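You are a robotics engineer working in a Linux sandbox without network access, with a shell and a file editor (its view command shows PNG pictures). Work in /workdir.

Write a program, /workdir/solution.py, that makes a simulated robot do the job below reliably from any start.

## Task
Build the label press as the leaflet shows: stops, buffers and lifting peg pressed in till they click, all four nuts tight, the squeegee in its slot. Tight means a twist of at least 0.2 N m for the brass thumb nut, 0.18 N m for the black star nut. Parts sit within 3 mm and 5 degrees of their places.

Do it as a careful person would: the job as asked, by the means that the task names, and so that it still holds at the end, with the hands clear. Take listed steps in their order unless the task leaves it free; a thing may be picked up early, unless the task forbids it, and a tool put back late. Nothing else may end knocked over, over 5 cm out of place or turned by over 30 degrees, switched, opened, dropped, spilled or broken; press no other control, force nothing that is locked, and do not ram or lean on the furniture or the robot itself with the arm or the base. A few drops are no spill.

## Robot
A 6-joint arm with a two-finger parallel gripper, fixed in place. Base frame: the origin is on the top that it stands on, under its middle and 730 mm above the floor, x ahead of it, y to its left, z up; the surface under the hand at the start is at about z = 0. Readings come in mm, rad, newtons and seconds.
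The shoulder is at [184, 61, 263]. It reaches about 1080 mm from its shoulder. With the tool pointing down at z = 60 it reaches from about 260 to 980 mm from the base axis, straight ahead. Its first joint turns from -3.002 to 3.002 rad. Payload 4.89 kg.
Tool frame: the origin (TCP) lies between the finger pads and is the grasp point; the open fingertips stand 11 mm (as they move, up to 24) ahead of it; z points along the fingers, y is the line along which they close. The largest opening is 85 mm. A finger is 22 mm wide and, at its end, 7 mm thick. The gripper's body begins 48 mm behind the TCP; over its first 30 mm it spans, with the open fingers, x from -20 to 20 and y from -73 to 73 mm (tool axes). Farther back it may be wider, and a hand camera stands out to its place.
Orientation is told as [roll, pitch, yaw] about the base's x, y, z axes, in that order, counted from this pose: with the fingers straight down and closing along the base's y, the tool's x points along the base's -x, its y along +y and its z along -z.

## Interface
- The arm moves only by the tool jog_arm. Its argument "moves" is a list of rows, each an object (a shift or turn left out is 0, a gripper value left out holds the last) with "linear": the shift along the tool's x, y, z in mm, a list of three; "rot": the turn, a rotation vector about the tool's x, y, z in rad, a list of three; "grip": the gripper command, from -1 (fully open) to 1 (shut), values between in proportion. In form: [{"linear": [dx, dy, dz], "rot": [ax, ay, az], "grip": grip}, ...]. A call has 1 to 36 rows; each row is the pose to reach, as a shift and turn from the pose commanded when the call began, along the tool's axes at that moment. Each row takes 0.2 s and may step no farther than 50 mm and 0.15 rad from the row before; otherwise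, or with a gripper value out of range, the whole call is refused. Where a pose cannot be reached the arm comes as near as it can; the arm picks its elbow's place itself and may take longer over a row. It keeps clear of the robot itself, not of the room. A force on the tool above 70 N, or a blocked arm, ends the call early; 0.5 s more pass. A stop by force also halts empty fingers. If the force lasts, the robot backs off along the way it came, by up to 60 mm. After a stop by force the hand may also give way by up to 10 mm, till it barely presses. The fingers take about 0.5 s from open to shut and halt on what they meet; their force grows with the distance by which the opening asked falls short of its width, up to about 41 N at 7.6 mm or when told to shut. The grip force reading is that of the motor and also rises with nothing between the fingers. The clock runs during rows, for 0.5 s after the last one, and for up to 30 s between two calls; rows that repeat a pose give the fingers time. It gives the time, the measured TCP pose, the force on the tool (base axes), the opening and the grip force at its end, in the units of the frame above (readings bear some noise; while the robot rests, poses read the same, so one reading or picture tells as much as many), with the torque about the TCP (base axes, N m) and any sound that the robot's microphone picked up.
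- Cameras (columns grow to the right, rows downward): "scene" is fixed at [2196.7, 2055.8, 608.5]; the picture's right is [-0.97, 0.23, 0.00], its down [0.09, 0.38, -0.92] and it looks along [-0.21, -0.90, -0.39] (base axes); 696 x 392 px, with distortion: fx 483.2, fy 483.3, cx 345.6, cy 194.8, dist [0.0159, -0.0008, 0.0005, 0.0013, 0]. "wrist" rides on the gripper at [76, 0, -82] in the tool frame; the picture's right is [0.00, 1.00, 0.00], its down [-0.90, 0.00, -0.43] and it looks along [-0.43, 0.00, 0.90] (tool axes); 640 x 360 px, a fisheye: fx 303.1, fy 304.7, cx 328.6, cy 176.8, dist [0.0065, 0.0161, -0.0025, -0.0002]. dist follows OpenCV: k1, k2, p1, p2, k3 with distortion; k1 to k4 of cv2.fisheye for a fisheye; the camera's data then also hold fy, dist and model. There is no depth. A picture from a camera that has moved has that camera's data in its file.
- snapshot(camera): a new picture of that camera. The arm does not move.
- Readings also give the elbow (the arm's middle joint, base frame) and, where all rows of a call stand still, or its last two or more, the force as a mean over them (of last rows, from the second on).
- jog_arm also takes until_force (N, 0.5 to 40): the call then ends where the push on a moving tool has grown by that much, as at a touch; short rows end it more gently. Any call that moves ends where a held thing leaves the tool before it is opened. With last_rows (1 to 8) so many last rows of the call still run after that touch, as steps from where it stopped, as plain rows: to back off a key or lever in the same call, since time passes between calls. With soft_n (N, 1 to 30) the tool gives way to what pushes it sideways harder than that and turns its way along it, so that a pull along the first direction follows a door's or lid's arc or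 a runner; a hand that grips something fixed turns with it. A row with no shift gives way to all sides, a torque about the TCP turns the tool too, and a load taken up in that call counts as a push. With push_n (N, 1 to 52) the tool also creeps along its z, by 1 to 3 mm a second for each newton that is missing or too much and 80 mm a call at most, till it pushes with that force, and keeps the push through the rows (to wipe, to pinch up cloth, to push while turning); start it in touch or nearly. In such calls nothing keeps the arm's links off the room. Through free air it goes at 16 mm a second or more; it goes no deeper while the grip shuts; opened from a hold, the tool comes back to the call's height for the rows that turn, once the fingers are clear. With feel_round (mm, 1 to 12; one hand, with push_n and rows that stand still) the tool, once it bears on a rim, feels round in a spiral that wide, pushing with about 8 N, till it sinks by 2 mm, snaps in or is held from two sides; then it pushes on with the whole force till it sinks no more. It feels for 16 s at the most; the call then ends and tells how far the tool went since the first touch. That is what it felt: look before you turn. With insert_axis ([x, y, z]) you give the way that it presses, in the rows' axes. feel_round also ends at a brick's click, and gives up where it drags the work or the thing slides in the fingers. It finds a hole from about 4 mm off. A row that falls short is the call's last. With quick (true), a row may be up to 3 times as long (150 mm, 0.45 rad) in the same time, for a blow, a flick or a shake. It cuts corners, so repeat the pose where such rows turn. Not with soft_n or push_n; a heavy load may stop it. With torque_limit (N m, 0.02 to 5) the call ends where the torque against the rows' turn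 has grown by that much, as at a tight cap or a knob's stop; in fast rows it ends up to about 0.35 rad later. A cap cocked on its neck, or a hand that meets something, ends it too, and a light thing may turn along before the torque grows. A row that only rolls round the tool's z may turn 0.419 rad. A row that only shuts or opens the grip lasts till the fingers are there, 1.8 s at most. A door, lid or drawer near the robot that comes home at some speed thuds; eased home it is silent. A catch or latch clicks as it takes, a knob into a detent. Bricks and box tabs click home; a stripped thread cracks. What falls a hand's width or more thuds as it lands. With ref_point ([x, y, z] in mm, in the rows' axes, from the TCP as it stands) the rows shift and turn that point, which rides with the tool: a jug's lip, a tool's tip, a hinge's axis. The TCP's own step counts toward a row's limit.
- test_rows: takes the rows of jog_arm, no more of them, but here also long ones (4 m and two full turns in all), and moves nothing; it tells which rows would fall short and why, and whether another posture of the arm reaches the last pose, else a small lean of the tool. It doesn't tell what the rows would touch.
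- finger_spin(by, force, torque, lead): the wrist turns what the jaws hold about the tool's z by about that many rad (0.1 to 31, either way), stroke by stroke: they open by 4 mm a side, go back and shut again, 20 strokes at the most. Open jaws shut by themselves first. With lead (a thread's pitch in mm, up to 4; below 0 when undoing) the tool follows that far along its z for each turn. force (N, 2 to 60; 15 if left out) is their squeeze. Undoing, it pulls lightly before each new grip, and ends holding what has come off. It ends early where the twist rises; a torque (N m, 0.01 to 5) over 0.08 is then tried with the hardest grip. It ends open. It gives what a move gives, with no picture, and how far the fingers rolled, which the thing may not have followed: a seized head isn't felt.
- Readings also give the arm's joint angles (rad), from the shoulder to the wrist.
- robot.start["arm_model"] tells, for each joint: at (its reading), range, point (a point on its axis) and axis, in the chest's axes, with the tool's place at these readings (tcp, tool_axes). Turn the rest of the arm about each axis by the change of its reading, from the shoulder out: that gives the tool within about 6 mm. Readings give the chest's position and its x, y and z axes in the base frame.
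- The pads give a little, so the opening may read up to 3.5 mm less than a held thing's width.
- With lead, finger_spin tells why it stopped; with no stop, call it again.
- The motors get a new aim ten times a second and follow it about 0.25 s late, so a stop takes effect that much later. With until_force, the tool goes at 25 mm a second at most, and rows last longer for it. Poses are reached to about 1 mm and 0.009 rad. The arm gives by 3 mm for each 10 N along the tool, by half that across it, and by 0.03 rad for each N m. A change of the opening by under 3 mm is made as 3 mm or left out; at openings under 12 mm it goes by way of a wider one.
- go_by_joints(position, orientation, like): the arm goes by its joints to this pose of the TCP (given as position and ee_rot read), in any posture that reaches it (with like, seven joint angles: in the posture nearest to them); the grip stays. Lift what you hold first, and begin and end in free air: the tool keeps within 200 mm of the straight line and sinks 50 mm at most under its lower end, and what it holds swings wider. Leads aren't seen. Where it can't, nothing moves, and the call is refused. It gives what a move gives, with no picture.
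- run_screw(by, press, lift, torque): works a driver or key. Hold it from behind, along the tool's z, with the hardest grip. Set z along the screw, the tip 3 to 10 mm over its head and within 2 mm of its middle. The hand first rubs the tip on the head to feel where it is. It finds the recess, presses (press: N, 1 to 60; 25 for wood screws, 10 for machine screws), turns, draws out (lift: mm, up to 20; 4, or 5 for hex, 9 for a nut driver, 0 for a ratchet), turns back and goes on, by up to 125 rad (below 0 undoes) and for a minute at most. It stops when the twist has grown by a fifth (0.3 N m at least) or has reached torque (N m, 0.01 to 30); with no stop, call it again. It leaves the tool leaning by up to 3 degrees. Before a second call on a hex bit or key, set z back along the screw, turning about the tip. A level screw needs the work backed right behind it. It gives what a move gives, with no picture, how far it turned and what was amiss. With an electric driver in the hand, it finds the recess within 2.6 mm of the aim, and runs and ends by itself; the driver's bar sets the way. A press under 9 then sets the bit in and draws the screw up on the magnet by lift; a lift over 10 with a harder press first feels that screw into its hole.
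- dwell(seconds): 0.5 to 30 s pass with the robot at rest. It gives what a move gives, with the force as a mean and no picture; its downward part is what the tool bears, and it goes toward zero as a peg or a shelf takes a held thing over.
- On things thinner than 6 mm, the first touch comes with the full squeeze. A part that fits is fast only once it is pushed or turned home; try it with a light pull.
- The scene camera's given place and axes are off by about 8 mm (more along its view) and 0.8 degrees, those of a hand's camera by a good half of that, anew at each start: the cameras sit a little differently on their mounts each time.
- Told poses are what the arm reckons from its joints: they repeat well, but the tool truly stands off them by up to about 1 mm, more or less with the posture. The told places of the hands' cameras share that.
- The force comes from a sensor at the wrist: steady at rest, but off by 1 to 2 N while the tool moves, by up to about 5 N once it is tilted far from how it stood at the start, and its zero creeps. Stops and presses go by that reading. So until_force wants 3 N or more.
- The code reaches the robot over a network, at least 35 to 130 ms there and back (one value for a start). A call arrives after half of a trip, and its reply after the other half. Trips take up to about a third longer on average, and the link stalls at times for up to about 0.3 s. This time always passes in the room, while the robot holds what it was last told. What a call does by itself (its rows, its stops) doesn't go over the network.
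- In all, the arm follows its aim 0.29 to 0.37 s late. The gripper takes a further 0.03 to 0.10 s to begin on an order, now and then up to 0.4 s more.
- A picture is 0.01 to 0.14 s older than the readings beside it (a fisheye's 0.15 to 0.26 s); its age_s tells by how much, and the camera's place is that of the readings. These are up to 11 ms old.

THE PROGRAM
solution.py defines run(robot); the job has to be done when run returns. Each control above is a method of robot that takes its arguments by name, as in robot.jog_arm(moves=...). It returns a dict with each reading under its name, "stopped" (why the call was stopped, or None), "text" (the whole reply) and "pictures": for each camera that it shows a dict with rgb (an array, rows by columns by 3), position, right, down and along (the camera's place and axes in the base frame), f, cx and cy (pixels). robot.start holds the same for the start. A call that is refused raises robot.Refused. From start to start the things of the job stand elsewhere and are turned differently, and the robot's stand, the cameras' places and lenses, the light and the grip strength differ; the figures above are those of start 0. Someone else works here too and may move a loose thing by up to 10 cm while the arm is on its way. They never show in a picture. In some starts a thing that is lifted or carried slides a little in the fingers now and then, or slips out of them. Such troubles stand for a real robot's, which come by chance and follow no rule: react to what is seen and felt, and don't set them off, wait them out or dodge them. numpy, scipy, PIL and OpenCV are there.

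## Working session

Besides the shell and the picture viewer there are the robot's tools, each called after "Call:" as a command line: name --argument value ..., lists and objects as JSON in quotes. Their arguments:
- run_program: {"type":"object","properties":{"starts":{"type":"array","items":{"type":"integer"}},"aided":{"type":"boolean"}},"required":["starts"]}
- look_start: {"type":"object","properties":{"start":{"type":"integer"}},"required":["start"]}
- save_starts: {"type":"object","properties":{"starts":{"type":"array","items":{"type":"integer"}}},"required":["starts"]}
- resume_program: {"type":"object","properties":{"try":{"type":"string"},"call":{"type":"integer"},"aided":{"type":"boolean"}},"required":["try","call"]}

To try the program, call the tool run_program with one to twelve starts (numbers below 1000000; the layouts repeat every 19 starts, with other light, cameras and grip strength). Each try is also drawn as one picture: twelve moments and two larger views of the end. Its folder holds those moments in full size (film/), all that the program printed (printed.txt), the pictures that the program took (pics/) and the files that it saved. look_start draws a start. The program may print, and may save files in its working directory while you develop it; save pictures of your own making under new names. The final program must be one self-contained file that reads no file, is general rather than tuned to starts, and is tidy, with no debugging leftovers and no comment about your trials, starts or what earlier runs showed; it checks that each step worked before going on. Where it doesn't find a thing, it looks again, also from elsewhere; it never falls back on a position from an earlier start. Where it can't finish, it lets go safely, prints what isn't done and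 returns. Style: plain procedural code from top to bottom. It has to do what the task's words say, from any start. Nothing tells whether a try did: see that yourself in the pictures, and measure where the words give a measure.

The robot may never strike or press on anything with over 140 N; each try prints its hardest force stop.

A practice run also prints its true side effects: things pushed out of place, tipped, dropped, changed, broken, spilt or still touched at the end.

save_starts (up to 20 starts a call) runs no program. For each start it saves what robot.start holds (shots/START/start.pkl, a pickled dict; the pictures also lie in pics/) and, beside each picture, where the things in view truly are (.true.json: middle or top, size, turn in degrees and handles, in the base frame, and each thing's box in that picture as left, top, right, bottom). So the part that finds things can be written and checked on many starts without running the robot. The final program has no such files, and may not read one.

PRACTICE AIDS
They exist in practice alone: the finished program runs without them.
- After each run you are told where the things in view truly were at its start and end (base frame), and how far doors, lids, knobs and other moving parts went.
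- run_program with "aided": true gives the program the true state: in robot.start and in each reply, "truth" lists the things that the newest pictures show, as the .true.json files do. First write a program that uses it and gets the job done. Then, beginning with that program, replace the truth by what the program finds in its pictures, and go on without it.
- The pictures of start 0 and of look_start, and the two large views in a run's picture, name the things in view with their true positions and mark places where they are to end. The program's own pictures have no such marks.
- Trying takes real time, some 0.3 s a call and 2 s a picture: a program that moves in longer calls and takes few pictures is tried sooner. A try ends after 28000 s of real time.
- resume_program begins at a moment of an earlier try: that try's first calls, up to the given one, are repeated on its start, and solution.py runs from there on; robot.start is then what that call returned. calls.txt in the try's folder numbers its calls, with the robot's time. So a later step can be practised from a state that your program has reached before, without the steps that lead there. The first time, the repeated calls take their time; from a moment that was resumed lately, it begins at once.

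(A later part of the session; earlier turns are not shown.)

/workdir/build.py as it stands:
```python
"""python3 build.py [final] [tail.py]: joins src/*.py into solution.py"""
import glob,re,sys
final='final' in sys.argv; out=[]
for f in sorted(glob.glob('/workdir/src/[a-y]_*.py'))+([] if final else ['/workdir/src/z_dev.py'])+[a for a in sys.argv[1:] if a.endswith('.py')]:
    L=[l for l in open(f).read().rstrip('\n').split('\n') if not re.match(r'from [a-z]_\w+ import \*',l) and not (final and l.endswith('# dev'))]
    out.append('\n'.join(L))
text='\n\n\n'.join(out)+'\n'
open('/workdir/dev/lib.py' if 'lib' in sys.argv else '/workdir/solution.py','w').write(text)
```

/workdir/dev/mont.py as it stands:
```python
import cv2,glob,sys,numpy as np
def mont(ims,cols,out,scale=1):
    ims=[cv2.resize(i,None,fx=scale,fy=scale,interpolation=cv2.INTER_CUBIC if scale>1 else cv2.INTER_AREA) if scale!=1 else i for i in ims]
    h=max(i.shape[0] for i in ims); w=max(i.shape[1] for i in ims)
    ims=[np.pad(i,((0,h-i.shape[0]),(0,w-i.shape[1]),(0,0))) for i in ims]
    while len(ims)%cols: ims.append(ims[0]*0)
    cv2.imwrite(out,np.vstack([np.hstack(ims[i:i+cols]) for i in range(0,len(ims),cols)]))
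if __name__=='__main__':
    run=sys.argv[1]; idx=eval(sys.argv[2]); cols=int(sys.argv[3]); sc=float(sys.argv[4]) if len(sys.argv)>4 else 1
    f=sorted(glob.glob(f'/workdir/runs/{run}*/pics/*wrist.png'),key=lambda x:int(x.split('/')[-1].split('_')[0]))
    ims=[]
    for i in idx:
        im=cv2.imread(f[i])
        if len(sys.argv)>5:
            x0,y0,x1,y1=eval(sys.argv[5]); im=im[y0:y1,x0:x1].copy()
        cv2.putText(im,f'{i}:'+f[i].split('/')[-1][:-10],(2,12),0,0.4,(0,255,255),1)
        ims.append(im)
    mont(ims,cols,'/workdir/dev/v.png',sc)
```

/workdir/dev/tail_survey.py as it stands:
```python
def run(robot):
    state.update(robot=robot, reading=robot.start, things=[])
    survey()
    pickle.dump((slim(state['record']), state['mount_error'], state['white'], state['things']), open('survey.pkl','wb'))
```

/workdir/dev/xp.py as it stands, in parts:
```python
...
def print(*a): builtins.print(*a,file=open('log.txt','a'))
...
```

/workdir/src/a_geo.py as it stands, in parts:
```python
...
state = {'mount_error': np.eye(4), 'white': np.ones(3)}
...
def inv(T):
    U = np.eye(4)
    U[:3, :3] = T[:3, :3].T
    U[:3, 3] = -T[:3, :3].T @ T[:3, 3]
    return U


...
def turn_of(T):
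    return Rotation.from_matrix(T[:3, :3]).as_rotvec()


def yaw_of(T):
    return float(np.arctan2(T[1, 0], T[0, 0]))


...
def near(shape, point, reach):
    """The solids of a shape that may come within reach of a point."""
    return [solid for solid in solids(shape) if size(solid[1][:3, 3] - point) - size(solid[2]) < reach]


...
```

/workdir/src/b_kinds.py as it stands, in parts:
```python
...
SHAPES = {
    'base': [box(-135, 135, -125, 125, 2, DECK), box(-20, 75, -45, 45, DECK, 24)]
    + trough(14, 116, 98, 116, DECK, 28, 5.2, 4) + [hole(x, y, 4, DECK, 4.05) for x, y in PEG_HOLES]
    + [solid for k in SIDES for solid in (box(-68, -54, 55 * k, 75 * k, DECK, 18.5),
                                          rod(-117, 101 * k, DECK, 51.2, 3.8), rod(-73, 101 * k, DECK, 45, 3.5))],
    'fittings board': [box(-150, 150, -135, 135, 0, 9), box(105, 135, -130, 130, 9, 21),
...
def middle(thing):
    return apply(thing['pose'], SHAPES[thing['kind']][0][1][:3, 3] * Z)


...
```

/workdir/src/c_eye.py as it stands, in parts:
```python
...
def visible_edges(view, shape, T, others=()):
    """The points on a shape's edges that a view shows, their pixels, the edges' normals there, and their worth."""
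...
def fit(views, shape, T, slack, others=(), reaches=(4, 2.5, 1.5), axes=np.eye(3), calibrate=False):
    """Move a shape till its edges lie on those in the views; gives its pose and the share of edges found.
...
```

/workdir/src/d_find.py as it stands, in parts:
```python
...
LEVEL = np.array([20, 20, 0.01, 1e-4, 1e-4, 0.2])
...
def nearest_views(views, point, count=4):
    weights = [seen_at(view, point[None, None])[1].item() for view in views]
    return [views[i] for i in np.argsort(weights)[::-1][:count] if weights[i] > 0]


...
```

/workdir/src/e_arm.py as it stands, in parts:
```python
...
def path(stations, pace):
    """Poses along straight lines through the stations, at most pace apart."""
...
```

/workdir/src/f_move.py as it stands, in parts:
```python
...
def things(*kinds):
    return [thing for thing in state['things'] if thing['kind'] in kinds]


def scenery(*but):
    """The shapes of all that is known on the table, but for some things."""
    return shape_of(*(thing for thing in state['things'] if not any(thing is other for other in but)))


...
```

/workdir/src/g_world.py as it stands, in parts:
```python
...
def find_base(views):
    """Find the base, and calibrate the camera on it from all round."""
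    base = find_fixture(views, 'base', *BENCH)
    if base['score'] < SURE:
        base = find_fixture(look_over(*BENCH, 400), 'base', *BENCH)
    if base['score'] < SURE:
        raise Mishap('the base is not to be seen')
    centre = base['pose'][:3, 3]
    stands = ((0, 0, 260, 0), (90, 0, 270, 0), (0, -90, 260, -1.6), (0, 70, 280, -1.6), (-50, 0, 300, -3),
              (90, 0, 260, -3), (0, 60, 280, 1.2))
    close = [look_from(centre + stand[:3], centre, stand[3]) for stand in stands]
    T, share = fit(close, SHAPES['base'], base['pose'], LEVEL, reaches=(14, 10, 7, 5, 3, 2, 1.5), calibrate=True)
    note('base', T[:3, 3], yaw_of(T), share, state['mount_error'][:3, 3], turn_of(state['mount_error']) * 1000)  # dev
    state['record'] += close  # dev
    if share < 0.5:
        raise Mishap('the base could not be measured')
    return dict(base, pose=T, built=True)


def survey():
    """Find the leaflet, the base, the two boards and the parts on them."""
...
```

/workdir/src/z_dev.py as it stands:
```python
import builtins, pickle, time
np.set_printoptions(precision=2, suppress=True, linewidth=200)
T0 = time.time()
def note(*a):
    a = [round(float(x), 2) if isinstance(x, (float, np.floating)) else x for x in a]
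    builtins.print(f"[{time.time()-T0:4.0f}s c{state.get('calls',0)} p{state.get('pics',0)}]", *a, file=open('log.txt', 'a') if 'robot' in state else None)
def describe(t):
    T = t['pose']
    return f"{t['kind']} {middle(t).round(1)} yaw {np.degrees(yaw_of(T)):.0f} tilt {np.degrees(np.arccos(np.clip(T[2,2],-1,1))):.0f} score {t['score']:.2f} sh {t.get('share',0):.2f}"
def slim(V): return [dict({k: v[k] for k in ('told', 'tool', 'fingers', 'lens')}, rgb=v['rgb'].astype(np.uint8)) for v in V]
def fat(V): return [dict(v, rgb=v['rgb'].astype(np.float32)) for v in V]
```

```bash
cd /workdir; cat runs/020*/log.txt; python3 dev/mont.py 020_start19 "range(12,24)" 4 0.75
```

```text
[  35s c23 p11] base [ 442.51 -337.95    0.  ] -0.0 0.83 [4.76 0.94 3.49] [ 3.9  -2.42  7.35]
[ 112s c47 p23] base [ 442.5 -337.9    8. ] yaw -0 tilt 0 score 0.52 sh 0.00
[ 112s c47 p23] leaflet [ 207.6 -509.1  135.2] yaw -13 tilt 0 score 0.65 sh 0.00
[ 112s c47 p23] fittings board [444.  -38.3   4.5] yaw -0 tilt 0 score 0.52 sh 0.00
[ 112s c47 p23] shim [ 417.  -127.7   19.5] yaw -0 tilt 0 score 0.68 sh 0.70
[ 112s c47 p23] shim [417.2 -67.6  19.5] yaw -0 tilt 0 score 0.66 sh 0.68
[ 112s c47 p23] stop [335.7  68.2  15.1] yaw 105 tilt 90 score 0.66 sh 0.76
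[ 112s c47 p23] stop [ 454.4 -161.2   16. ] yaw -68 tilt 90 score 0.52 sh 0.56
[ 112s c47 p23] stop [534.8 -56.3  16.8] yaw 26 tilt 89 score 0.51 sh 0.63
[ 112s c47 p23] thumb nut [ 499.5 -127.1   20. ] yaw -0 tilt 0 score 0.54 sh 0.66
[ 112s c47 p23] thumb nut [499.8 -67.2  20. ] yaw 0 tilt 0 score 0.51 sh 0.63
[ 112s c47 p23] lifting peg [ 526.9 -147.6   20. ] yaw 88 tilt 90 score 0.45 sh 0.51
[ 112s c47 p23] star nut [499.5  -7.5  20. ] yaw 0 tilt 0 score 0.68 sh 0.72
[ 112s c47 p23] star nut [516.4  89.7  20. ] yaw 0 tilt 0 score 0.56 sh 0.68
[ 112s c47 p23] buffer [560.8 -15.8  27.3] yaw -0 tilt 0 score 0.54 sh 0.62
[ 112s c47 p23] buffer [ 534.7 -125.4   18. ] yaw -111 tilt 90 score 0.47 sh 0.54
[ 112s c47 p23] keeper [416.6  52.2  21. ] yaw -0 tilt 0 score 0.60 sh 0.75
[ 112s c47 p23] keeper [416.1  -7.6  21. ] yaw -0 tilt 0 score 0.59 sh 0.77
[ 112s c47 p23] block [330.6  17.2  16.4] yaw 90 tilt 0 score 0.58 sh 0.74
[ 112s c47 p23] block [417.2  52.4  16.4] yaw -1 tilt 0 score 0.42 sh 0.53
[ 112s c47 p23] screen board [ 441.1 -631.1    4.5] yaw 3 tilt 0 score 0.25 sh 0.00
[ 112s c47 p23] screen [ 316.9 -692.5    9.5] yaw 38 tilt 0 score 0.57 sh 0.77
[ 112s c47 p23] strip [ 633.4 -597.     7.2] yaw 5 tilt 8 score 0.55 sh 0.66
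[ 112s c47 p23] hinge bar [ 505.1 -628.4   18.9] yaw 3 tilt 0 score 0.43 sh 0.62
[  33s c23 p11] base [ 442.29 -388.04   -0.  ] -0.0 0.83 [ 1.17 -0.38  1.5 ] [-5.54 13.35  6.71]
[ 105s c47 p23] base [ 442.3 -388.     8. ] yaw -0 tilt 0 score 0.56 sh 0.00
[ 105s c47 p23] leaflet [ 218.7 -481.2  135.2] yaw -9 tilt 0 score 0.78 sh 0.00
[ 105s c47 p23] fittings board [443.6 -87.1   4.5] yaw -0 tilt 0 score 0.44 sh 0.00
[ 105s c47 p23] shim [ 416.4 -178.2   19.5] yaw -0 tilt 0 score 0.70 sh 0.71
[ 105s c47 p23] shim [ 416.3 -118.    19.5] yaw -0 tilt 0 score 0.66 sh 0.70
[ 105s c47 p23] stop [ 561.  -198.3   26.5] yaw -0 tilt 0 score 0.55 sh 0.61
[ 105s c47 p23] stop [ 321.  -182.1   16. ] yaw -90 tilt 90 score 0.54 sh 0.57
[ 105s c47 p23] stop [ 468.3 -218.5   16. ] yaw -85 tilt 90 score 0.53 sh 0.55
[ 105s c47 p23] thumb nut [ 499.3 -178.1   20. ] yaw -0 tilt 0 score 0.64 sh 0.74
[ 105s c47 p23] thumb nut [ 499.6 -118.1   20. ] yaw -0 tilt 0 score 0.60 sh 0.71
[ 105s c47 p23] lifting peg [534.5  46.   20. ] yaw 90 tilt 90 score 0.42 sh 0.49
[ 105s c47 p23] star nut [499.5 -57.9  20. ] yaw 0 tilt 0 score 0.69 sh 0.73
[ 105s c47 p23] star nut [478.8  -7.7  20. ] yaw 0 tilt 0 score 0.62 sh 0.68
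[ 105s c47 p23] buffer [561.1 -66.1  27.4] yaw -0 tilt 0 score 0.56 sh 0.62
[ 105s c47 p23] buffer [527.4 -10.9  18. ] yaw 11 tilt 90 score 0.45 sh 0.52
[ 105s c47 p23] block [329.7 -33.3  16.4] yaw 90 tilt 0 score 0.61 sh 0.79
[ 105s c47 p23] keeper [416.6   1.9  21.9] yaw -0 tilt 2 score 0.59 sh 0.85
[ 105s c47 p23] keeper [416.5 -58.3  21. ] yaw -0 tilt 0 score 0.53 sh 0.70
[ 105s c47 p23] block [ 328.5 -110.3   16.4] yaw 146 tilt 0 score 0.52 sh 0.74
[ 105s c47 p23] screen board [ 425.8 -693.7    4.5] yaw 5 tilt 0 score 0.26 sh 0.00
[ 105s c47 p23] screen [ 338.4 -795.6    9.5] yaw -46 tilt 0 score 0.61 sh 0.85
[ 105s c47 p23] strip [ 603.3 -677.4   14.2] yaw -4 tilt 9 score 0.63 sh 0.74
[ 105s c47 p23] hinge bar [ 491.4 -688.2   18.9] yaw 5 tilt 0 score 0.41 sh 0.63
[ 105s c47 p23] squeegee [ 602.2 -670.2   67. ] yaw 86 tilt 0 score 0.50 sh 0.58
```

View /workdir/dev/v.png

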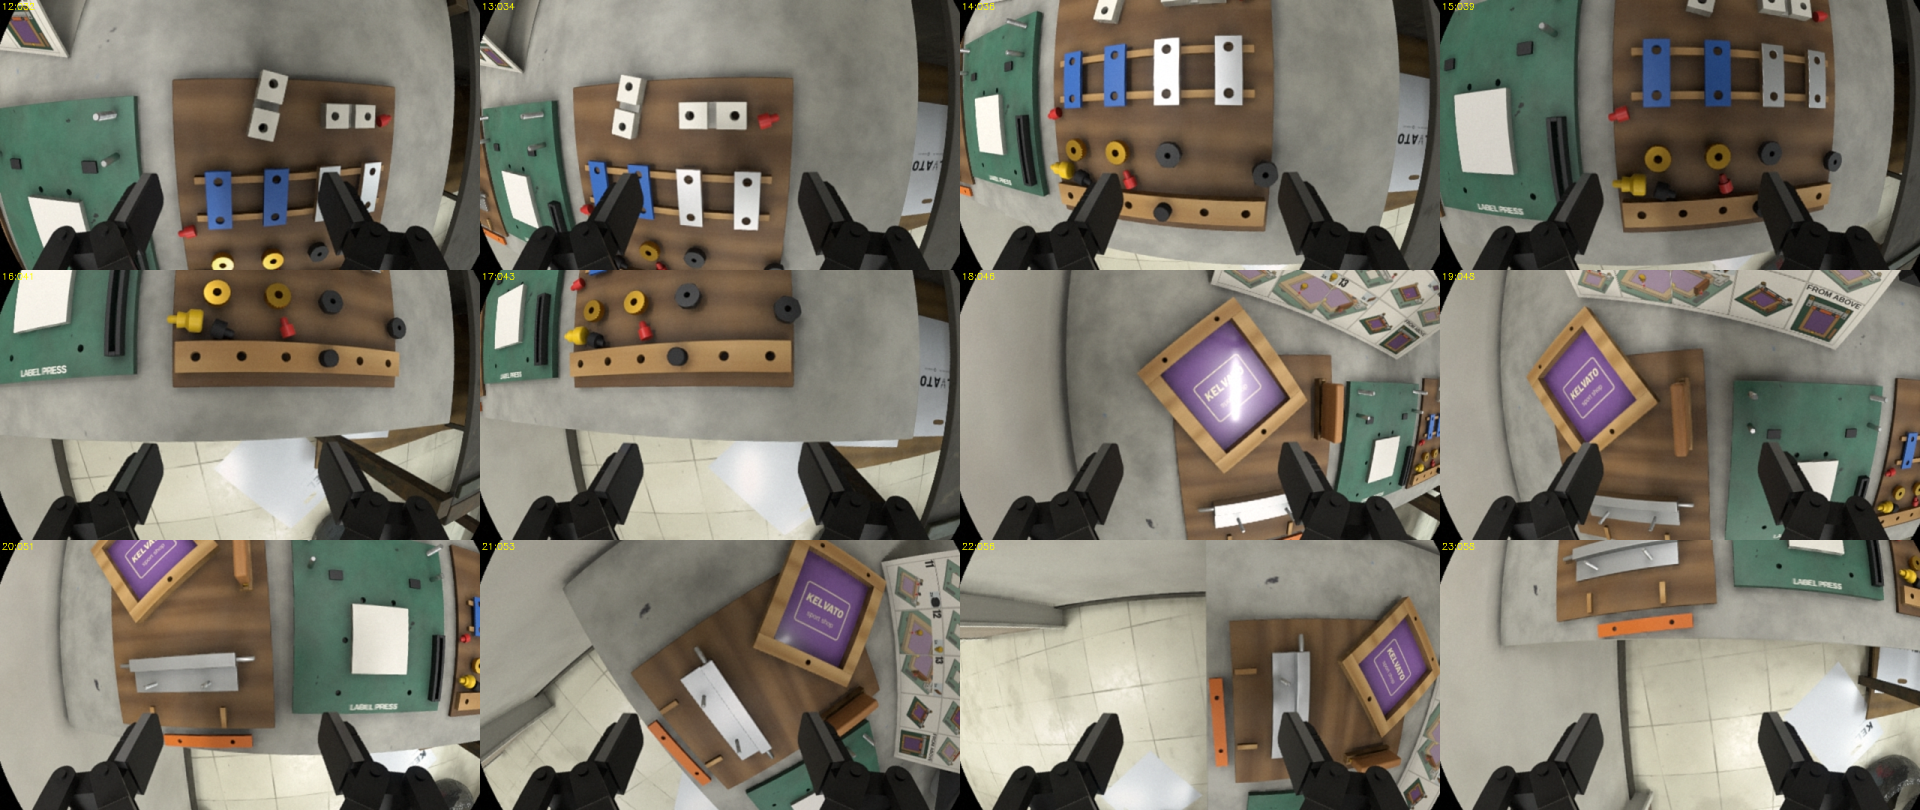

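```bash
cd /workdir/dev; cat > w.py <<'E'
import sys,glob; sys.path.insert(0,'/workdir/dev')
import subprocess; subprocess.run('cd /workdir; python3 build.py lib',shell=True) if 'nobuild' not in sys.argv else None
from lib import *
from mont import mont
def load(n,pat='02[0-4]'):
    V,state['mount_error'],state['white'],state['things']=pickle.load(open(sorted(glob.glob(f'/workdir/runs/{pat}_start{n}/survey.pkl'))[-1],'rb')); return fat(V)
def overlay(view,items,scale=3,crop=None,others=(),pad=15):
    im=cv2.resize(np.clip(view['rgb'],0,255).astype(np.uint8)[:,:,::-1],None,fx=scale,fy=scale,interpolation=cv2.INTER_CUBIC).copy()
    allp=[np.zeros((0,2))]
    for shape,T in items:
        p,px,n,_=visible_edges(view,shape,T,others); allp.append(px)
        for q in px: cv2.circle(im,(int(round((q[0]+.5)*scale-.5)),int(round((q[1]+.5)*scale-.5))),1 if scale>2 else 0,(0,255,0),-1)
    if crop:
        a=np.concatenate(allp)
        if len(a)==0: return im[:10,:10]
        x0,y0=np.maximum(a.min(0)-pad,0).astype(int); x1,y1=(a.max(0)+pad).astype(int)
        im=im[y0*scale:y1*scale,x0*scale:x1*scale]
    return im
E
cat > n5.py <<'E'
from w import *
V=load(19); ims=[]
for k in('thumb nut','buffer','shim'):
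  t=things(k)[-1]
  for v in V[11:17]:
    T,q=fit([v],SHAPES[k],t['pose'],LEVEL,near(scenery(t),middle(t),100)); print(k,(T-t['pose'])[:3,3],round(q,2))
    ims.append(overlay(v,[(SHAPES[k],t['pose'])],4,True,near(scenery(t),middle(t),100),8)[:300,:300])
mont(ims,6,'v.png')
E
python3 n5.py
```

```text
thumb nut [ 1.36 -1.46  0.  ] 0.8
thumb nut [-0.17 -1.38  0.  ] 0.9
thumb nut [-1.26 -0.73 -0.  ] 0.94
thumb nut [ 0.42 -0.61 -0.  ] 0.89
thumb nut [ 0.16  0.29 -0.  ] 0.94
thumb nut [-1.01  0.32 -0.  ] 0.96
buffer [0. 0. 0.] 0.0
buffer [0. 0. 0.] 0.0
buffer [-0.4  -0.26  0.  ] 0.73
buffer [ 0.78 -0.5   0.  ] 0.64
buffer [ 0.31  0.25 -0.  ] 0.55
buffer [-0.48  0.48 -0.  ] 0.66
shim [ 0.48 -0.71  0.  ] 0.84
shim [-1.16 -0.68 -0.  ] 0.78
shim [-1.39  0.25 -0.  ] 0.93
shim [-0.04 -0.04 -0.  ] 0.88
shim [0. 0. 0.] 0.0
shim [0. 0. 0.] 0.0
```

View /workdir/dev/v.png

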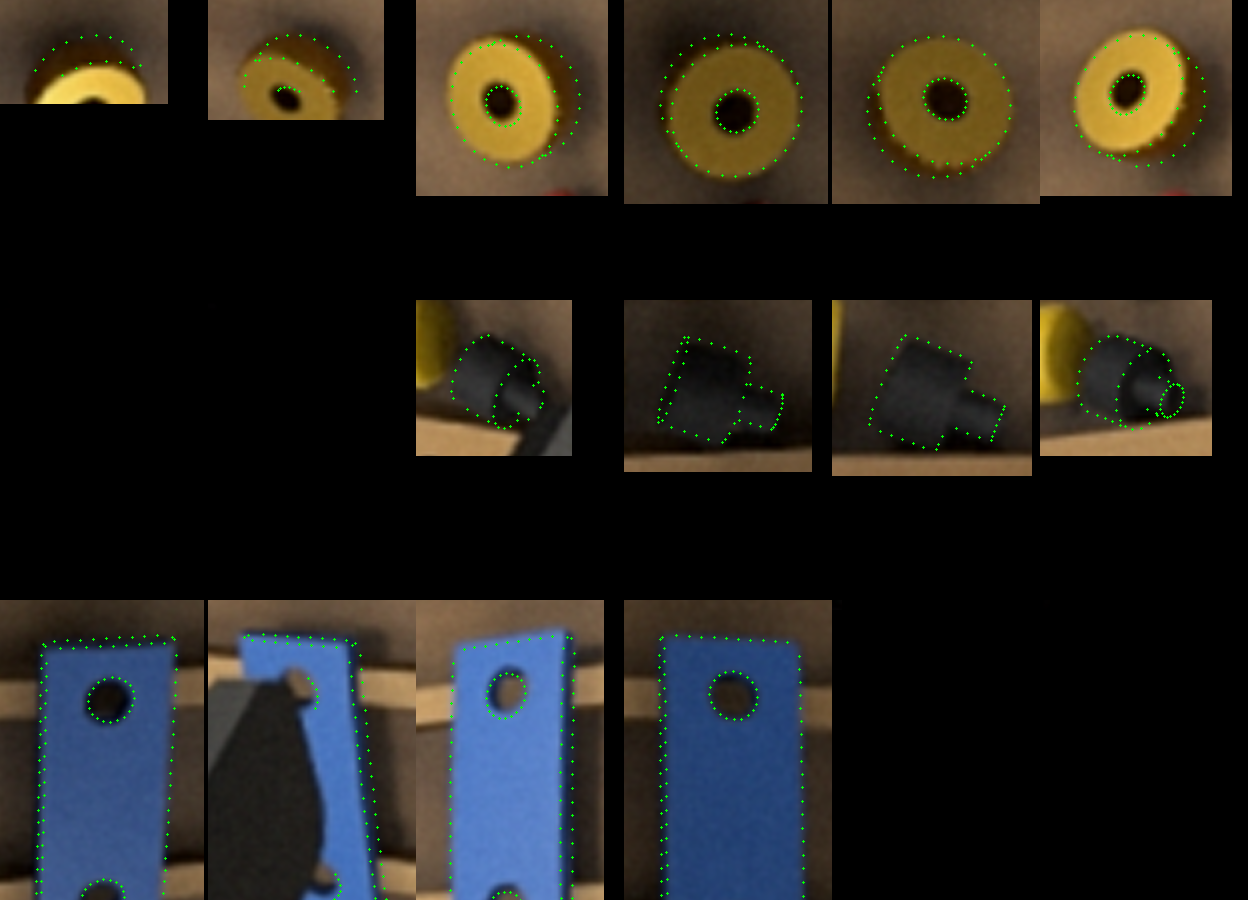

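```bash
cd /workdir/dev; cat > n5.py <<'E'
from w import *
for n in (19,20):
  V=load(n); m0=state['mount_error']; B0=things('base')[0]['pose']
  for name,idx in (('close',range(4,11)),('close+over',[0,1,2,*range(4,11)]),('all',[*range(4,23)])):
    state['mount_error']=m0
    B,q=fit([V[i] for i in idx],SHAPES['base'],B0,LEVEL,reaches=(5,3,2,2,1.5,1.5),calibrate=True)
    sh=[fit(nearest_views(V[11:17],middle(t)),SHAPES[t['kind']],t['pose'],LEVEL,near(scenery(t),middle(t),100))[1] for t in things('shim','thumb nut','keeper')]
    print(n,name,B[:3,3],round(yaw_of(B)*1000,1),round(q,2),state['mount_error'][:3,3],turn_of(state['mount_error'])*1000,np.array(sh))
  print(' per view',[np.r_[(inv(B)@(T:=fit([v],SHAPES['base'],B,LEVEL)[0]))[:2,3],yaw_of(inv(B)@T)*1000].round(1).tolist() for v in V[:11]])
E
python3 n5.py
```

```text
19 close [ 442.51 -337.95    0.  ] -3.4 0.83 [4.75 0.96 3.5 ] [ 3.93 -2.42  7.61] [0.69 0.68 0.65 0.61 0.75 0.76]
19 close+over [ 442.5  -337.95    0.  ] 2.4 0.84 [4.48 1.36 3.52] [ 5.41 -0.58  1.96] [0.88 0.82 0.9  0.9  0.93 0.88]
19 all [ 442.42 -337.93    0.  ] 3.2 0.84 [4.71 1.68 3.28] [ 6.11 -1.35  1.44] [0.93 0.85 0.89 0.89 0.94 0.9 ]
 per view [[-0.2, -0.3, 2.1], [0.6, -0.2, -0.1], [0.1, -0.3, -3.2], [-0.6, 0.8, -1.3], [0.2, -0.1, -0.9], [-0.3, 0.4, -0.8], [0.2, -0.5, 2.1], [-0.1, -0.3, -0.1], [0.4, -0.3, 1.7], [0.0, 0.3, -0.3], [0.2, 0.0, 0.9]]
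20 close [ 442.29 -388.04   -0.  ] -3.5 0.83 [ 1.17 -0.39  1.51] [-5.57 13.35  6.71] [0.71 0.7  0.73 0.7  0.85 0.71]
20 close+over [ 442.24 -388.01   -0.  ] 1.6 0.83 [ 1.87 -0.46  1.52] [-5.76 11.7   1.47] [0.89 0.8  0.83 0.87 0.92 0.85]
20 all [ 442.22 -388.04   -0.  ] 2.2 0.83 [ 1.85 -0.15  1.56] [-4.73 11.97  0.39] [0.91 0.84 0.87 0.91 0.94 0.85]
 per view [[-0.6, 0.4, 0.2], [-0.3, 0.0, 1.2], [0.1, -0.3, -1.5], [0.2, -0.1, -0.2], [0.1, 0.0, -0.2], [0.1, 0.0, -0.2], [0.1, -0.2, 1.0], [-0.2, 0.2, 0.6], [0.0, 0.4, -1.4], [0.2, -0.1, -1.0], [-0.2, 0.1, 1.1]]
```

```bash
cd /workdir; sed -i "s/T, share = fit(close, SHAPES\['base'\]/T, share = fit(views + close, SHAPES['base']/" src/g_world.py; python3 build.py dev/tail_survey.py
```

```text
(no output)
```

Call:
run_program --starts '[21,22,23,24,25,26,27,28,29]'

```text
start 21: the program ran to its end; ended at 102 s after 47 calls; force stops 0; side effects: none; picture: runs/021_start21/film.png
truly, at the start (base frame, mm): press base middle [467.0, -426.0, 26.0], turned -91.0 degrees; blue shim middle [417.0, -229.0, 20.0], turned 90.0 degrees; white bearing block middle [330.0, -194.0, 16.0], turned -180.0 degrees; keeper plate middle [417.0, -109.0, 21.0], turned 90.0 degrees; blue shim middle [417.0, -169.0, 20.0], turned 90.0 degrees; white bearing block middle [324.0, -107.0, 16.0], turned -67.0 degrees; keeper plate middle [417.0, -49.0, 21.0], turned 90.0 degrees; hinge bar middle [523.0, -728.0, 31.0], turned 91.0 degrees; label screen middle [346.0, -860.0, 18.0], turned -41.0 degrees; orange clamp strip middle [590.0, -727.0, 21.0], turned 91.0 degrees; small squeegee middle [387.0, -700.0, 38.0], turned -102.0 degrees; red lay stop middle [399.0, -264.0, 16.0], turned 172.0 degrees; red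 lay stop middle [531.0, -101.0, 16.0], turned 47.0 degrees; red lay stop middle [343.0, -247.0, 16.0], turned -163.0 degrees; black buffer middle [491.0, -109.0, 18.0], turned 70.0 degrees; brass thumb nut middle [478.0, -256.0, 17.0], turned 104.0 degrees
truly, at the end (base frame, mm): press base middle [467.0, -426.0, 26.0], turned -91.0 degrees; blue shim middle [417.0, -229.0, 20.0], turned 90.0 degrees; white bearing block middle [330.0, -194.0, 16.0], turned -180.0 degrees; keeper plate middle [417.0, -109.0, 21.0], turned 90.0 degrees; blue shim middle [417.0, -169.0, 20.0], turned 90.0 degrees; white bearing block middle [324.0, -107.0, 16.0], turned -67.0 degrees; keeper plate middle [417.0, -49.0, 21.0], turned 90.0 degrees; hinge bar middle [523.0, -728.0, 31.0], turned 91.0 degrees; label screen middle [346.0, -860.0, 18.0], turned -41.0 degrees; orange clamp strip middle [590.0, -727.0, 21.0], turned 91.0 degrees; small squeegee middle [387.0, -700.0, 38.0], turned -102.0 degrees; red lay stop middle [399.0, -264.0, 16.0], turned 172.0 degrees; red lay stop middle [531.0, -101.0, 16.0], turned 47.0 degrees; red lay stop middle [343.0, -247.0, 16.0], turned -163.0 degrees; black buffer middle [563.0, -160.0, 23.0], turned -65.0 degrees; black buffer middle [491.0, -109.0, 18.0], turned 70.0 degrees

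start 22: the program ran to its end; ended at 119 s after 48 calls; force stops 0; side effects: none; picture: runs/021_start22/film.png
truly, at the start (base frame, mm): press base middle [506.0, -432.0, 26.0], turned -176.0 degrees; blue shim middle [417.0, -229.0, 20.0], turned 90.0 degrees; white bearing block middle [343.0, -238.0, 16.0], turned -17.0 degrees; keeper plate middle [417.0, -109.0, 21.0], turned 90.0 degrees; blue shim middle [417.0, -169.0, 20.0], turned 90.0 degrees; white bearing block middle [322.0, -64.0, 16.0], turned 4.0 degrees; keeper plate middle [417.0, -49.0, 21.0], turned 90.0 degrees; hinge bar middle [524.0, -739.0, 31.0], turned 90.0 degrees; label screen middle [328.0, -864.0, 18.0], turned 36.0 degrees; orange clamp strip middle [594.0, -702.0, 19.0], turned 79.0 degrees; small squeegee middle [362.0, -634.0, 38.0], turned 90.0 degrees; red lay stop middle [562.0, -249.0, 22.0], turned 90.0 degrees; red lay stop middle [562.0, -205.0, 22.0], turned 90.0 degrees; red lay stop middle [327.0, -151.0, 16.0], turned -100.0 degrees; black buffer middle [562.0, -117.0, 23.0], turned 90.0 degrees; black buffer middle [562.0, -73.0, 23.0], turned 90.0 degrees
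truly, at the end (base frame, mm): press base middle [506.0, -432.0, 26.0], turned -176.0 degrees; blue shim middle [417.0, -229.0, 20.0], turned 90.0 degrees; white bearing block middle [343.0, -238.0, 16.0], turned -17.0 degrees; keeper plate middle [417.0, -109.0, 21.0], turned 90.0 degrees; blue shim middle [417.0, -169.0, 20.0], turned 90.0 degrees; white bearing block middle [322.0, -64.0, 16.0], turned 4.0 degrees; keeper plate middle [417.0, -49.0, 21.0], turned 90.0 degrees; hinge bar middle [524.0, -739.0, 31.0], turned 90.0 degrees; label screen middle [328.0, -864.0, 18.0], turned 36.0 degrees; orange clamp strip middle [594.0, -702.0, 19.0], turned 79.0 degrees; small squeegee middle [362.0, -634.0, 38.0], turned 90.0 degrees; red lay stop middle [562.0, -249.0, 22.0], turned 90.0 degrees; red lay stop middle [562.0, -205.0, 22.0], turned 90.0 degrees; black buffer middle [562.0, -117.0, 23.0], turned 90.0 degrees; black buffer middle [562.0, -73.0, 23.0], turned 90.0 degrees; brass thumb nut middle [519.0, -246.0, 17.0], turned -19.0 degrees

start 23: the program ran to its end; ended at 100 s after 47 calls; force stops 0; side effects: none; picture: runs/021_start23/film.png
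truly, at the start (base frame, mm): press base middle [442.0, -439.0, 26.0], turned 90.0 degrees; blue shim middle [417.0, -229.0, 20.0], turned 90.0 degrees; white bearing block middle [330.0, -194.0, 16.0], turned 180.0 degrees; keeper plate middle [417.0, -109.0, 21.0], turned 90.0 degrees; blue shim middle [417.0, -169.0, 20.0], turned 90.0 degrees; white bearing block middle [330.0, -84.0, 16.0], turned 180.0 degrees; keeper plate middle [417.0, -49.0, 21.0], turned 90.0 degrees; hinge bar middle [539.0, -860.0, 31.0], turned 83.0 degrees; label screen middle [361.0, -849.0, 18.0], turned 109.0 degrees; orange clamp strip middle [626.0, -731.0, 11.0], turned -105.0 degrees; small squeegee middle [371.0, -656.0, 38.0], turned 88.0 degrees; red lay stop middle [493.0, -199.0, 16.0], turned -61.0 degrees; red lay stop middle [475.0, -160.0, 16.0], turned 105.0 degrees; red lay stop middle [341.0, -263.0, 16.0], turned 170.0 degrees; black buffer middle [524.0, -72.0, 18.0], turned 164.0 degrees; black buffer middle [562.0, -73.0, 23.0], turned 90.0 degrees
truly, at the end (base frame, mm): press base middle [442.0, -439.0, 26.0], turned 90.0 degrees; blue shim middle [417.0, -229.0, 20.0], turned 90.0 degrees; white bearing block middle [330.0, -194.0, 16.0], turned 180.0 degrees; keeper plate middle [417.0, -109.0, 21.0], turned 90.0 degrees; blue shim middle [417.0, -169.0, 20.0], turned 90.0 degrees; white bearing block middle [330.0, -84.0, 16.0], turned 180.0 degrees; keeper plate middle [417.0, -49.0, 21.0], turned 90.0 degrees; hinge bar middle [539.0, -860.0, 31.0], turned 83.0 degrees; label screen middle [361.0, -849.0, 18.0], turned 109.0 degrees; orange clamp strip middle [626.0, -731.0, 11.0], turned -105.0 degrees; small squeegee middle [371.0, -656.0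, 38.0], turned 88.0 degrees; red lay stop middle [493.0, -199.0, 16.0], turned -61.0 degrees; red lay stop middle [475.0, -160.0, 16.0], turned 105.0 degrees; red lay stop middle [341.0, -263.0, 16.0], turned 170.0 degrees; black buffer middle [524.0, -72.0, 18.0], turned 164.0 degrees; black buffer middle [562.0, -73.0, 23.0], turned 90.0 degrees

start 24: the program ran to its end; ended at 106 s after 47 calls; force stops 0; side effects: none; picture: runs/021_start24/film.png
truly, at the start (base frame, mm): press base middle [442.0, -439.0, 26.0], turned 90.0 degrees; blue shim middle [417.0, -229.0, 19.0], turned 90.0 degrees; white bearing block middle [323.0, -238.0, 16.0], turned -68.0 degrees; keeper plate middle [417.0, -109.0, 21.0], turned 90.0 degrees; blue shim middle [417.0, -169.0, 19.0], turned 90.0 degrees; white bearing block middle [314.0, -56.0, 16.0], turned 0.0 degrees; keeper plate middle [417.0, -49.0, 21.0], turned 90.0 degrees; hinge bar middle [531.0, -749.0, 31.0], turned -98.0 degrees; label screen middle [313.0, -847.0, 18.0], turned 154.0 degrees; orange clamp strip middle [614.0, -739.0, 9.0], turned -91.0 degrees; small squeegee middle [358.0, -671.0, 38.0], turned 89.0 degrees; red lay stop middle [532.0, -233.0, 16.0], turned -168.0 degrees; red lay stop middle [478.0, -266.0, 16.0], turned 110.0 degrees; red lay stop middle [562.0, -161.0, 22.0], turned 90.0 degrees; black buffer middle [354.0, -89.0, 18.0], turned 0.0 degrees; black buffer middle [334.0, -160.0, 18.0], turned 0.0 degrees
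truly, at the end (base frame, mm): press base middle [442.0, -439.0, 26.0], turned 90.0 degrees; blue shim middle [417.0, -229.0, 19.0], turned 90.0 degrees; white bearing block middle [323.0, -238.0, 16.0], turned -68.0 degrees; blue shim middle [417.0, -169.0, 19.0], turned 90.0 degrees; white bearing block middle [314.0, -56.0, 16.0], turned 0.0 degrees; hinge bar middle [531.0, -749.0, 31.0], turned -98.0 degrees; label screen middle [313.0, -847.0, 18.0], turned 154.0 degrees; orange clamp strip middle [614.0, -739.0, 9.0], turned -91.0 degrees; small squeegee middle [358.0, -671.0, 38.0], turned 89.0 degrees; red lay stop middle [562.0, -161.0, 22.0], turned 90.0 degrees; black buffer middle [354.0, -89.0, 18.0], turned 0.0 degrees; black buffer middle [334.0, -160.0, 18.0], turned 0.0 degrees; yellow lifting peg middle [562.0, -29.0, 28.0], turned 90.0 degrees; screen board middle [437.0, -777.0, 11.0], turned 89.0 degrees

start 25: the program ran to its end; ended at 117 s after 48 calls; force stops 0; side effects: none; picture: runs/021_start25/film.png
truly, at the start (base frame, mm): press base middle [391.0, -439.0, 26.0], turned 90.0 degrees; blue shim middle [351.0, -240.0, 20.0], turned 87.0 degrees; white bearing block middle [265.0, -239.0, 16.0], turned -18.0 degrees; keeper plate middle [358.0, -120.0, 21.0], turned 87.0 degrees; blue shim middle [355.0, -180.0, 20.0], turned 87.0 degrees; white bearing block middle [267.0, -27.0, 16.0], turned -87.0 degrees; keeper plate middle [362.0, -61.0, 21.0], turned 87.0 degrees; hinge bar middle [474.0, -743.0, 31.0], turned 95.0 degrees; label screen middle [289.0, -842.0, 18.0], turned -142.0 degrees; orange clamp strip middle [541.0, -691.0, 20.0], turned 104.0 degrees; small squeegee middle [302.0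, -654.0, 38.0], turned 95.0 degrees; red lay stop middle [495.0, -269.0, 22.0], turned 87.0 degrees; red lay stop middle [497.0, -225.0, 22.0], turned 87.0 degrees; red lay stop middle [500.0, -181.0, 22.0], turned 87.0 degrees; black buffer middle [503.0, -137.0, 23.0], turned 87.0 degrees; black buffer middle [480.0, -87.0, 18.0], turned -141.0 degrees
truly, at the end (base frame, mm): press base middle [391.0, -439.0, 26.0], turned 90.0 degrees; blue shim middle [351.0, -240.0, 20.0], turned 87.0 degrees; white bearing block middle [265.0, -239.0, 16.0], turned -18.0 degrees; keeper plate middle [358.0, -120.0, 21.0], turned 87.0 degrees; blue shim middle [355.0, -180.0, 20.0], turned 87.0 degrees; white bearing block middle [267.0, -27.0, 16.0], turned -87.0 degrees; keeper plate middle [362.0, -61.0, 21.0], turned 87.0 degrees; hinge bar middle [474.0, -743.0, 31.0], turned 95.0 degrees; label screen middle [289.0, -842.0, 18.0], turned -142.0 degrees; orange clamp strip middle [541.0, -691.0, 20.0], turned 104.0 degrees; small squeegee middle [302.0, -654.0, 38.0], turned 95.0 degrees; red lay stop middle [495.0, -269.0, 22.0], turned 87.0 degrees; red lay stop middle [497.0, -225.0, 22.0], turned 87.0 degrees; red lay stop middle [500.0, -181.0, 22.0], turned 87.0 degrees; brass thumb nut middle [449.0, -266.0, 17.0], turned -128.0 degrees; brass thumb nut middle [430.0, -197.0, 17.0], turned -61.0 degrees

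start 26: the program ran to its end; ended at 104 s after 47 calls; force stops 0; side effects: none; picture: runs/021_start26/film.png
truly, at the start (base frame, mm): press base middle [442.0, -439.0, 26.0], turned 90.0 degrees; blue shim middle [390.0, -228.0, 19.0], turned 84.0 degrees; white bearing block middle [322.0, -230.0, 16.0], turned 159.0 degrees; keeper plate middle [402.0, -109.0, 21.0], turned 84.0 degrees; blue shim middle [396.0, -168.0, 19.0], turned 84.0 degrees; white bearing block middle [318.0, -75.0, 16.0], turned 174.0 degrees; keeper plate middle [408.0, -49.0, 21.0], turned 84.0 degrees; hinge bar middle [520.0, -739.0, 31.0], turned 87.0 degrees; label screen middle [331.0, -852.0, 18.0], turned -108.0 degrees; orange clamp strip middle [594.0, -797.0, 21.0], turned 105.0 degrees; small squeegee middle [363.0, -626.0, 38.0], turned 87.0 degrees; red lay stop middle [532.0, -262.0, 22.0], turned 84.0 degrees; red lay stop middle [511.0, -200.0, 16.0], turned 1.0 degrees; red lay stop middle [486.0, -17.0, 16.0], turned -93.0 degrees; black buffer middle [545.0, -131.0, 23.0], turned 84.0 degrees; black buffer middle [550.0, -87.0, 23.0], turned 84.0 degrees
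truly, at the end (base frame, mm): press base middle [442.0, -439.0, 26.0], turned 90.0 degrees; blue shim middle [390.0, -228.0, 19.0], turned 84.0 degrees; white bearing block middle [322.0, -230.0, 16.0], turned 159.0 degrees; keeper plate middle [402.0, -109.0, 21.0], turned 84.0 degrees; blue shim middle [396.0, -168.0, 19.0], turned 84.0 degrees; white bearing block middle [318.0, -75.0, 16.0], turned 174.0 degrees; keeper plate middle [408.0, -49.0, 21.0], turned 84.0 degrees; hinge bar middle [520.0, -739.0, 31.0], turned 87.0 degrees; label screen middle [331.0, -852.0, 18.0], turned -108.0 degrees; orange clamp strip middle [594.0, -797.0, 21.0], turned 105.0 degrees; small squeegee middle [363.0, -626.0, 38.0], turned 87.0 degrees; red lay stop middle [532.0, -262.0, 22.0], turned 84.0 degrees; red lay stop middle [511.0, -200.0, 16.0], turned 1.0 degrees; black buffer middle [545.0, -131.0, 23.0], turned 84.0 degrees; black buffer middle [550.0, -87.0, 23.0], turned 84.0 degrees; brass thumb nut middle [472.0, -236.0, 17.0], turned 84.0 degrees

start 27: the program ran to its end; ended at 109 s after 47 calls; force stops 0; side effects: none; picture: runs/021_start27/film.png
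truly, at the start (base frame, mm): press base middle [391.0, -439.0, 26.0], turned 90.0 degrees; blue shim middle [360.0, -220.0, 20.0], turned 90.0 degrees; white bearing block middle [287.0, -229.0, 16.0], turned -160.0 degrees; keeper plate middle [361.0, -100.0, 21.0], turned 90.0 degrees; blue shim middle [361.0, -160.0, 20.0], turned 90.0 degrees; white bearing block middle [274.0, -75.0, 16.0], turned 180.0 degrees; keeper plate middle [361.0, -40.0, 21.0], turned 90.0 degrees; hinge bar middle [492.0, -757.0, 31.0], turned 100.0 degrees; label screen middle [291.0, -865.0, 18.0], turned -150.0 degrees; orange clamp strip middle [554.0, -775.0, 21.0], turned 94.0 degrees; small squeegee middle [387.0, -661.0, 38.0], turned 59.0 degrees; red lay stop middle [478.0, -153.0, 16.0], turned 67.0 degrees; red lay stop middle [427.0, -190.0, 16.0], turned 115.0 degrees; red lay stop middle [462.0, -65.0, 16.0], turned 108.0 degrees; black buffer middle [466.0, -209.0, 18.0], turned 120.0 degrees; black buffer middle [506.0, -65.0, 23.0], turned 90.0 degrees
truly, at the end (base frame, mm): press base middle [391.0, -439.0, 26.0], turned 90.0 degrees; blue shim middle [360.0, -220.0, 20.0], turned 90.0 degrees; white bearing block middle [287.0, -229.0, 16.0], turned -160.0 degrees; hinge bar middle [492.0, -757.0, 31.0], turned 100.0 degrees; label screen middle [291.0, -865.0, 18.0], turned -150.0 degrees; orange clamp strip middle [554.0, -775.0, 21.0], turned 94.0 degrees; small squeegee middle [387.0, -661.0, 38.0], turned 59.0 degrees; red lay stop middle [478.0, -153.0, 16.0], turned 67.0 degrees; red lay stop middle [427.0, -190.0, 16.0], turned 115.0 degrees; black buffer middle [466.0, -209.0, 18.0], turned 120.0 degrees; brass thumb nut middle [453.0, -251.0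, 17.0], turned -141.0 degrees; brass thumb nut middle [438.0, -145.0, 17.0], turned -157.0 degrees; screen board middle [405.0, -786.0, 12.0], turned 94.0 degrees

start 28: the program ran to its end; ended at 120 s after 48 calls; force stops 0; side effects: none; picture: runs/021_start28/film.png
truly, at the start (base frame, mm): press base middle [391.0, -439.0, 26.0], turned 90.0 degrees; blue shim middle [365.0, -231.0, 20.0], turned 94.0 degrees; white bearing block middle [276.0, -203.0, 16.0], turned -176.0 degrees; keeper plate middle [356.0, -111.0, 21.0], turned 94.0 degrees; blue shim middle [360.0, -171.0, 20.0], turned 94.0 degrees; white bearing block middle [251.0, -124.0, 16.0], turned 99.0 degrees; keeper plate middle [351.0, -51.0, 21.0], turned 95.0 degrees; hinge bar middle [464.0, -784.0, 31.0], turned 81.0 degrees; label screen middle [264.0, -852.0, 18.0], turned -155.0 degrees; orange clamp strip middle [554.0, -743.0, 21.0], turned 98.0 degrees; small squeegee middle [320.0, -655.0, 38.0], turned 81.0 degrees; red lay stop middle [511.0, -239.0, 22.0], turned 94.0 degrees; red lay stop middle [276.0, -269.0, 16.0], turned -134.0 degrees; red lay stop middle [464.0, -109.0, 16.0], turned -165.0 degrees; black buffer middle [501.0, -108.0, 23.0], turned 94.0 degrees; black buffer middle [408.0, -6.0, 18.0], turned 151.0 degrees
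truly, at the end (base frame, mm): press base middle [391.0, -439.0, 26.0], turned 90.0 degrees; blue shim middle [365.0, -231.0, 20.0], turned 94.0 degrees; white bearing block middle [276.0, -203.0, 16.0], turned -176.0 degrees; keeper plate middle [356.0, -111.0, 21.0], turned 94.0 degrees; blue shim middle [360.0, -171.0, 20.0], turned 94.0 degrees; white bearing block middle [251.0, -124.0, 16.0], turned 99.0 degrees; keeper plate middle [351.0, -51.0, 21.0], turned 95.0 degrees; hinge bar middle [464.0, -784.0, 31.0], turned 81.0 degrees; label screen middle [264.0, -852.0, 18.0], turned -155.0 degrees; orange clamp strip middle [554.0, -743.0, 21.0], turned 98.0 degrees; small squeegee middle [320.0, -655.0, 38.0], turned 81.0 degrees; red lay stop middle [511.0, -239.0, 22.0], turned 94.0 degrees; red lay stop middle [276.0, -269.0, 16.0], turned -134.0 degrees; red lay stop middle [464.0, -109.0, 16.0], turned -165.0 degrees; black buffer middle [501.0, -108.0, 23.0], turned 94.0 degrees; brass thumb nut middle [448.0, -224.0, 17.0], turned 94.0 degrees

start 29: the program ran to its end; ended at 117 s after 48 calls; force stops 0; side effects: none; picture: runs/021_start29/film.png
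truly, at the start (base frame, mm): press base middle [442.0, -439.0, 26.0], turned 90.0 degrees; blue shim middle [405.0, -215.0, 20.0], turned 91.0 degrees; white bearing block middle [325.0, -253.0, 16.0], turned -160.0 degrees; keeper plate middle [403.0, -95.0, 21.0], turned 91.0 degrees; blue shim middle [404.0, -155.0, 20.0], turned 91.0 degrees; white bearing block middle [313.0, -42.0, 16.0], turned 13.0 degrees; keeper plate middle [402.0, -35.0, 21.0], turned 91.0 degrees; hinge bar middle [428.0, -700.0, 31.0], turned -8.0 degrees; label screen middle [366.0, -865.0, 18.0], turned -78.0 degrees; orange clamp strip middle [591.0, -707.0, 19.0], turned 96.0 degrees; small squeegee middle [362.0, -634.0, 38.0], turned 90.0 degrees; red lay stop middle [494.0, -250.0, 16.0], turned 164.0 degrees; red lay stop middle [349.0, -187.0, 16.0], turned 161.0 degrees; red lay stop middle [520.0, -154.0, 16.0], turned -88.0 degrees; black buffer middle [520.0, -104.0, 18.0], turned 75.0 degrees; black buffer middle [548.0, -57.0, 23.0], turned 91.0 degrees
truly, at the end (base frame, mm): press base middle [442.0, -439.0, 26.0], turned 90.0 degrees; blue shim middle [405.0, -215.0, 20.0], turned 91.0 degrees; white bearing block middle [325.0, -253.0, 16.0], turned -160.0 degrees; blue shim middle [404.0, -155.0, 20.0], turned 91.0 degrees; white bearing block middle [313.0, -42.0, 16.0], turned 13.0 degrees; hinge bar middle [428.0, -700.0, 31.0], turned -8.0 degrees; label screen middle [366.0, -865.0, 18.0], turned -78.0 degrees; orange clamp strip middle [591.0, -707.0, 19.0], turned 96.0 degrees; small squeegee middle [362.0, -634.0, 38.0], turned 90.0 degrees; red lay stop middle [494.0, -250.0, 16.0], turned 164.0 degrees; red lay stop middle [349.0, -187.0, 16.0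], turned 161.0 degrees; red lay stop middle [520.0, -154.0, 16.0], turned -88.0 degrees; black buffer middle [520.0, -104.0, 18.0], turned 75.0 degrees; black buffer middle [548.0, -57.0, 23.0], turned 91.0 degrees; brass thumb nut middle [488.0, -214.0, 17.0], turned 91.0 degrees; brass thumb nut middle [487.0, -154.0, 17.0], turned 91.0 degrees
```

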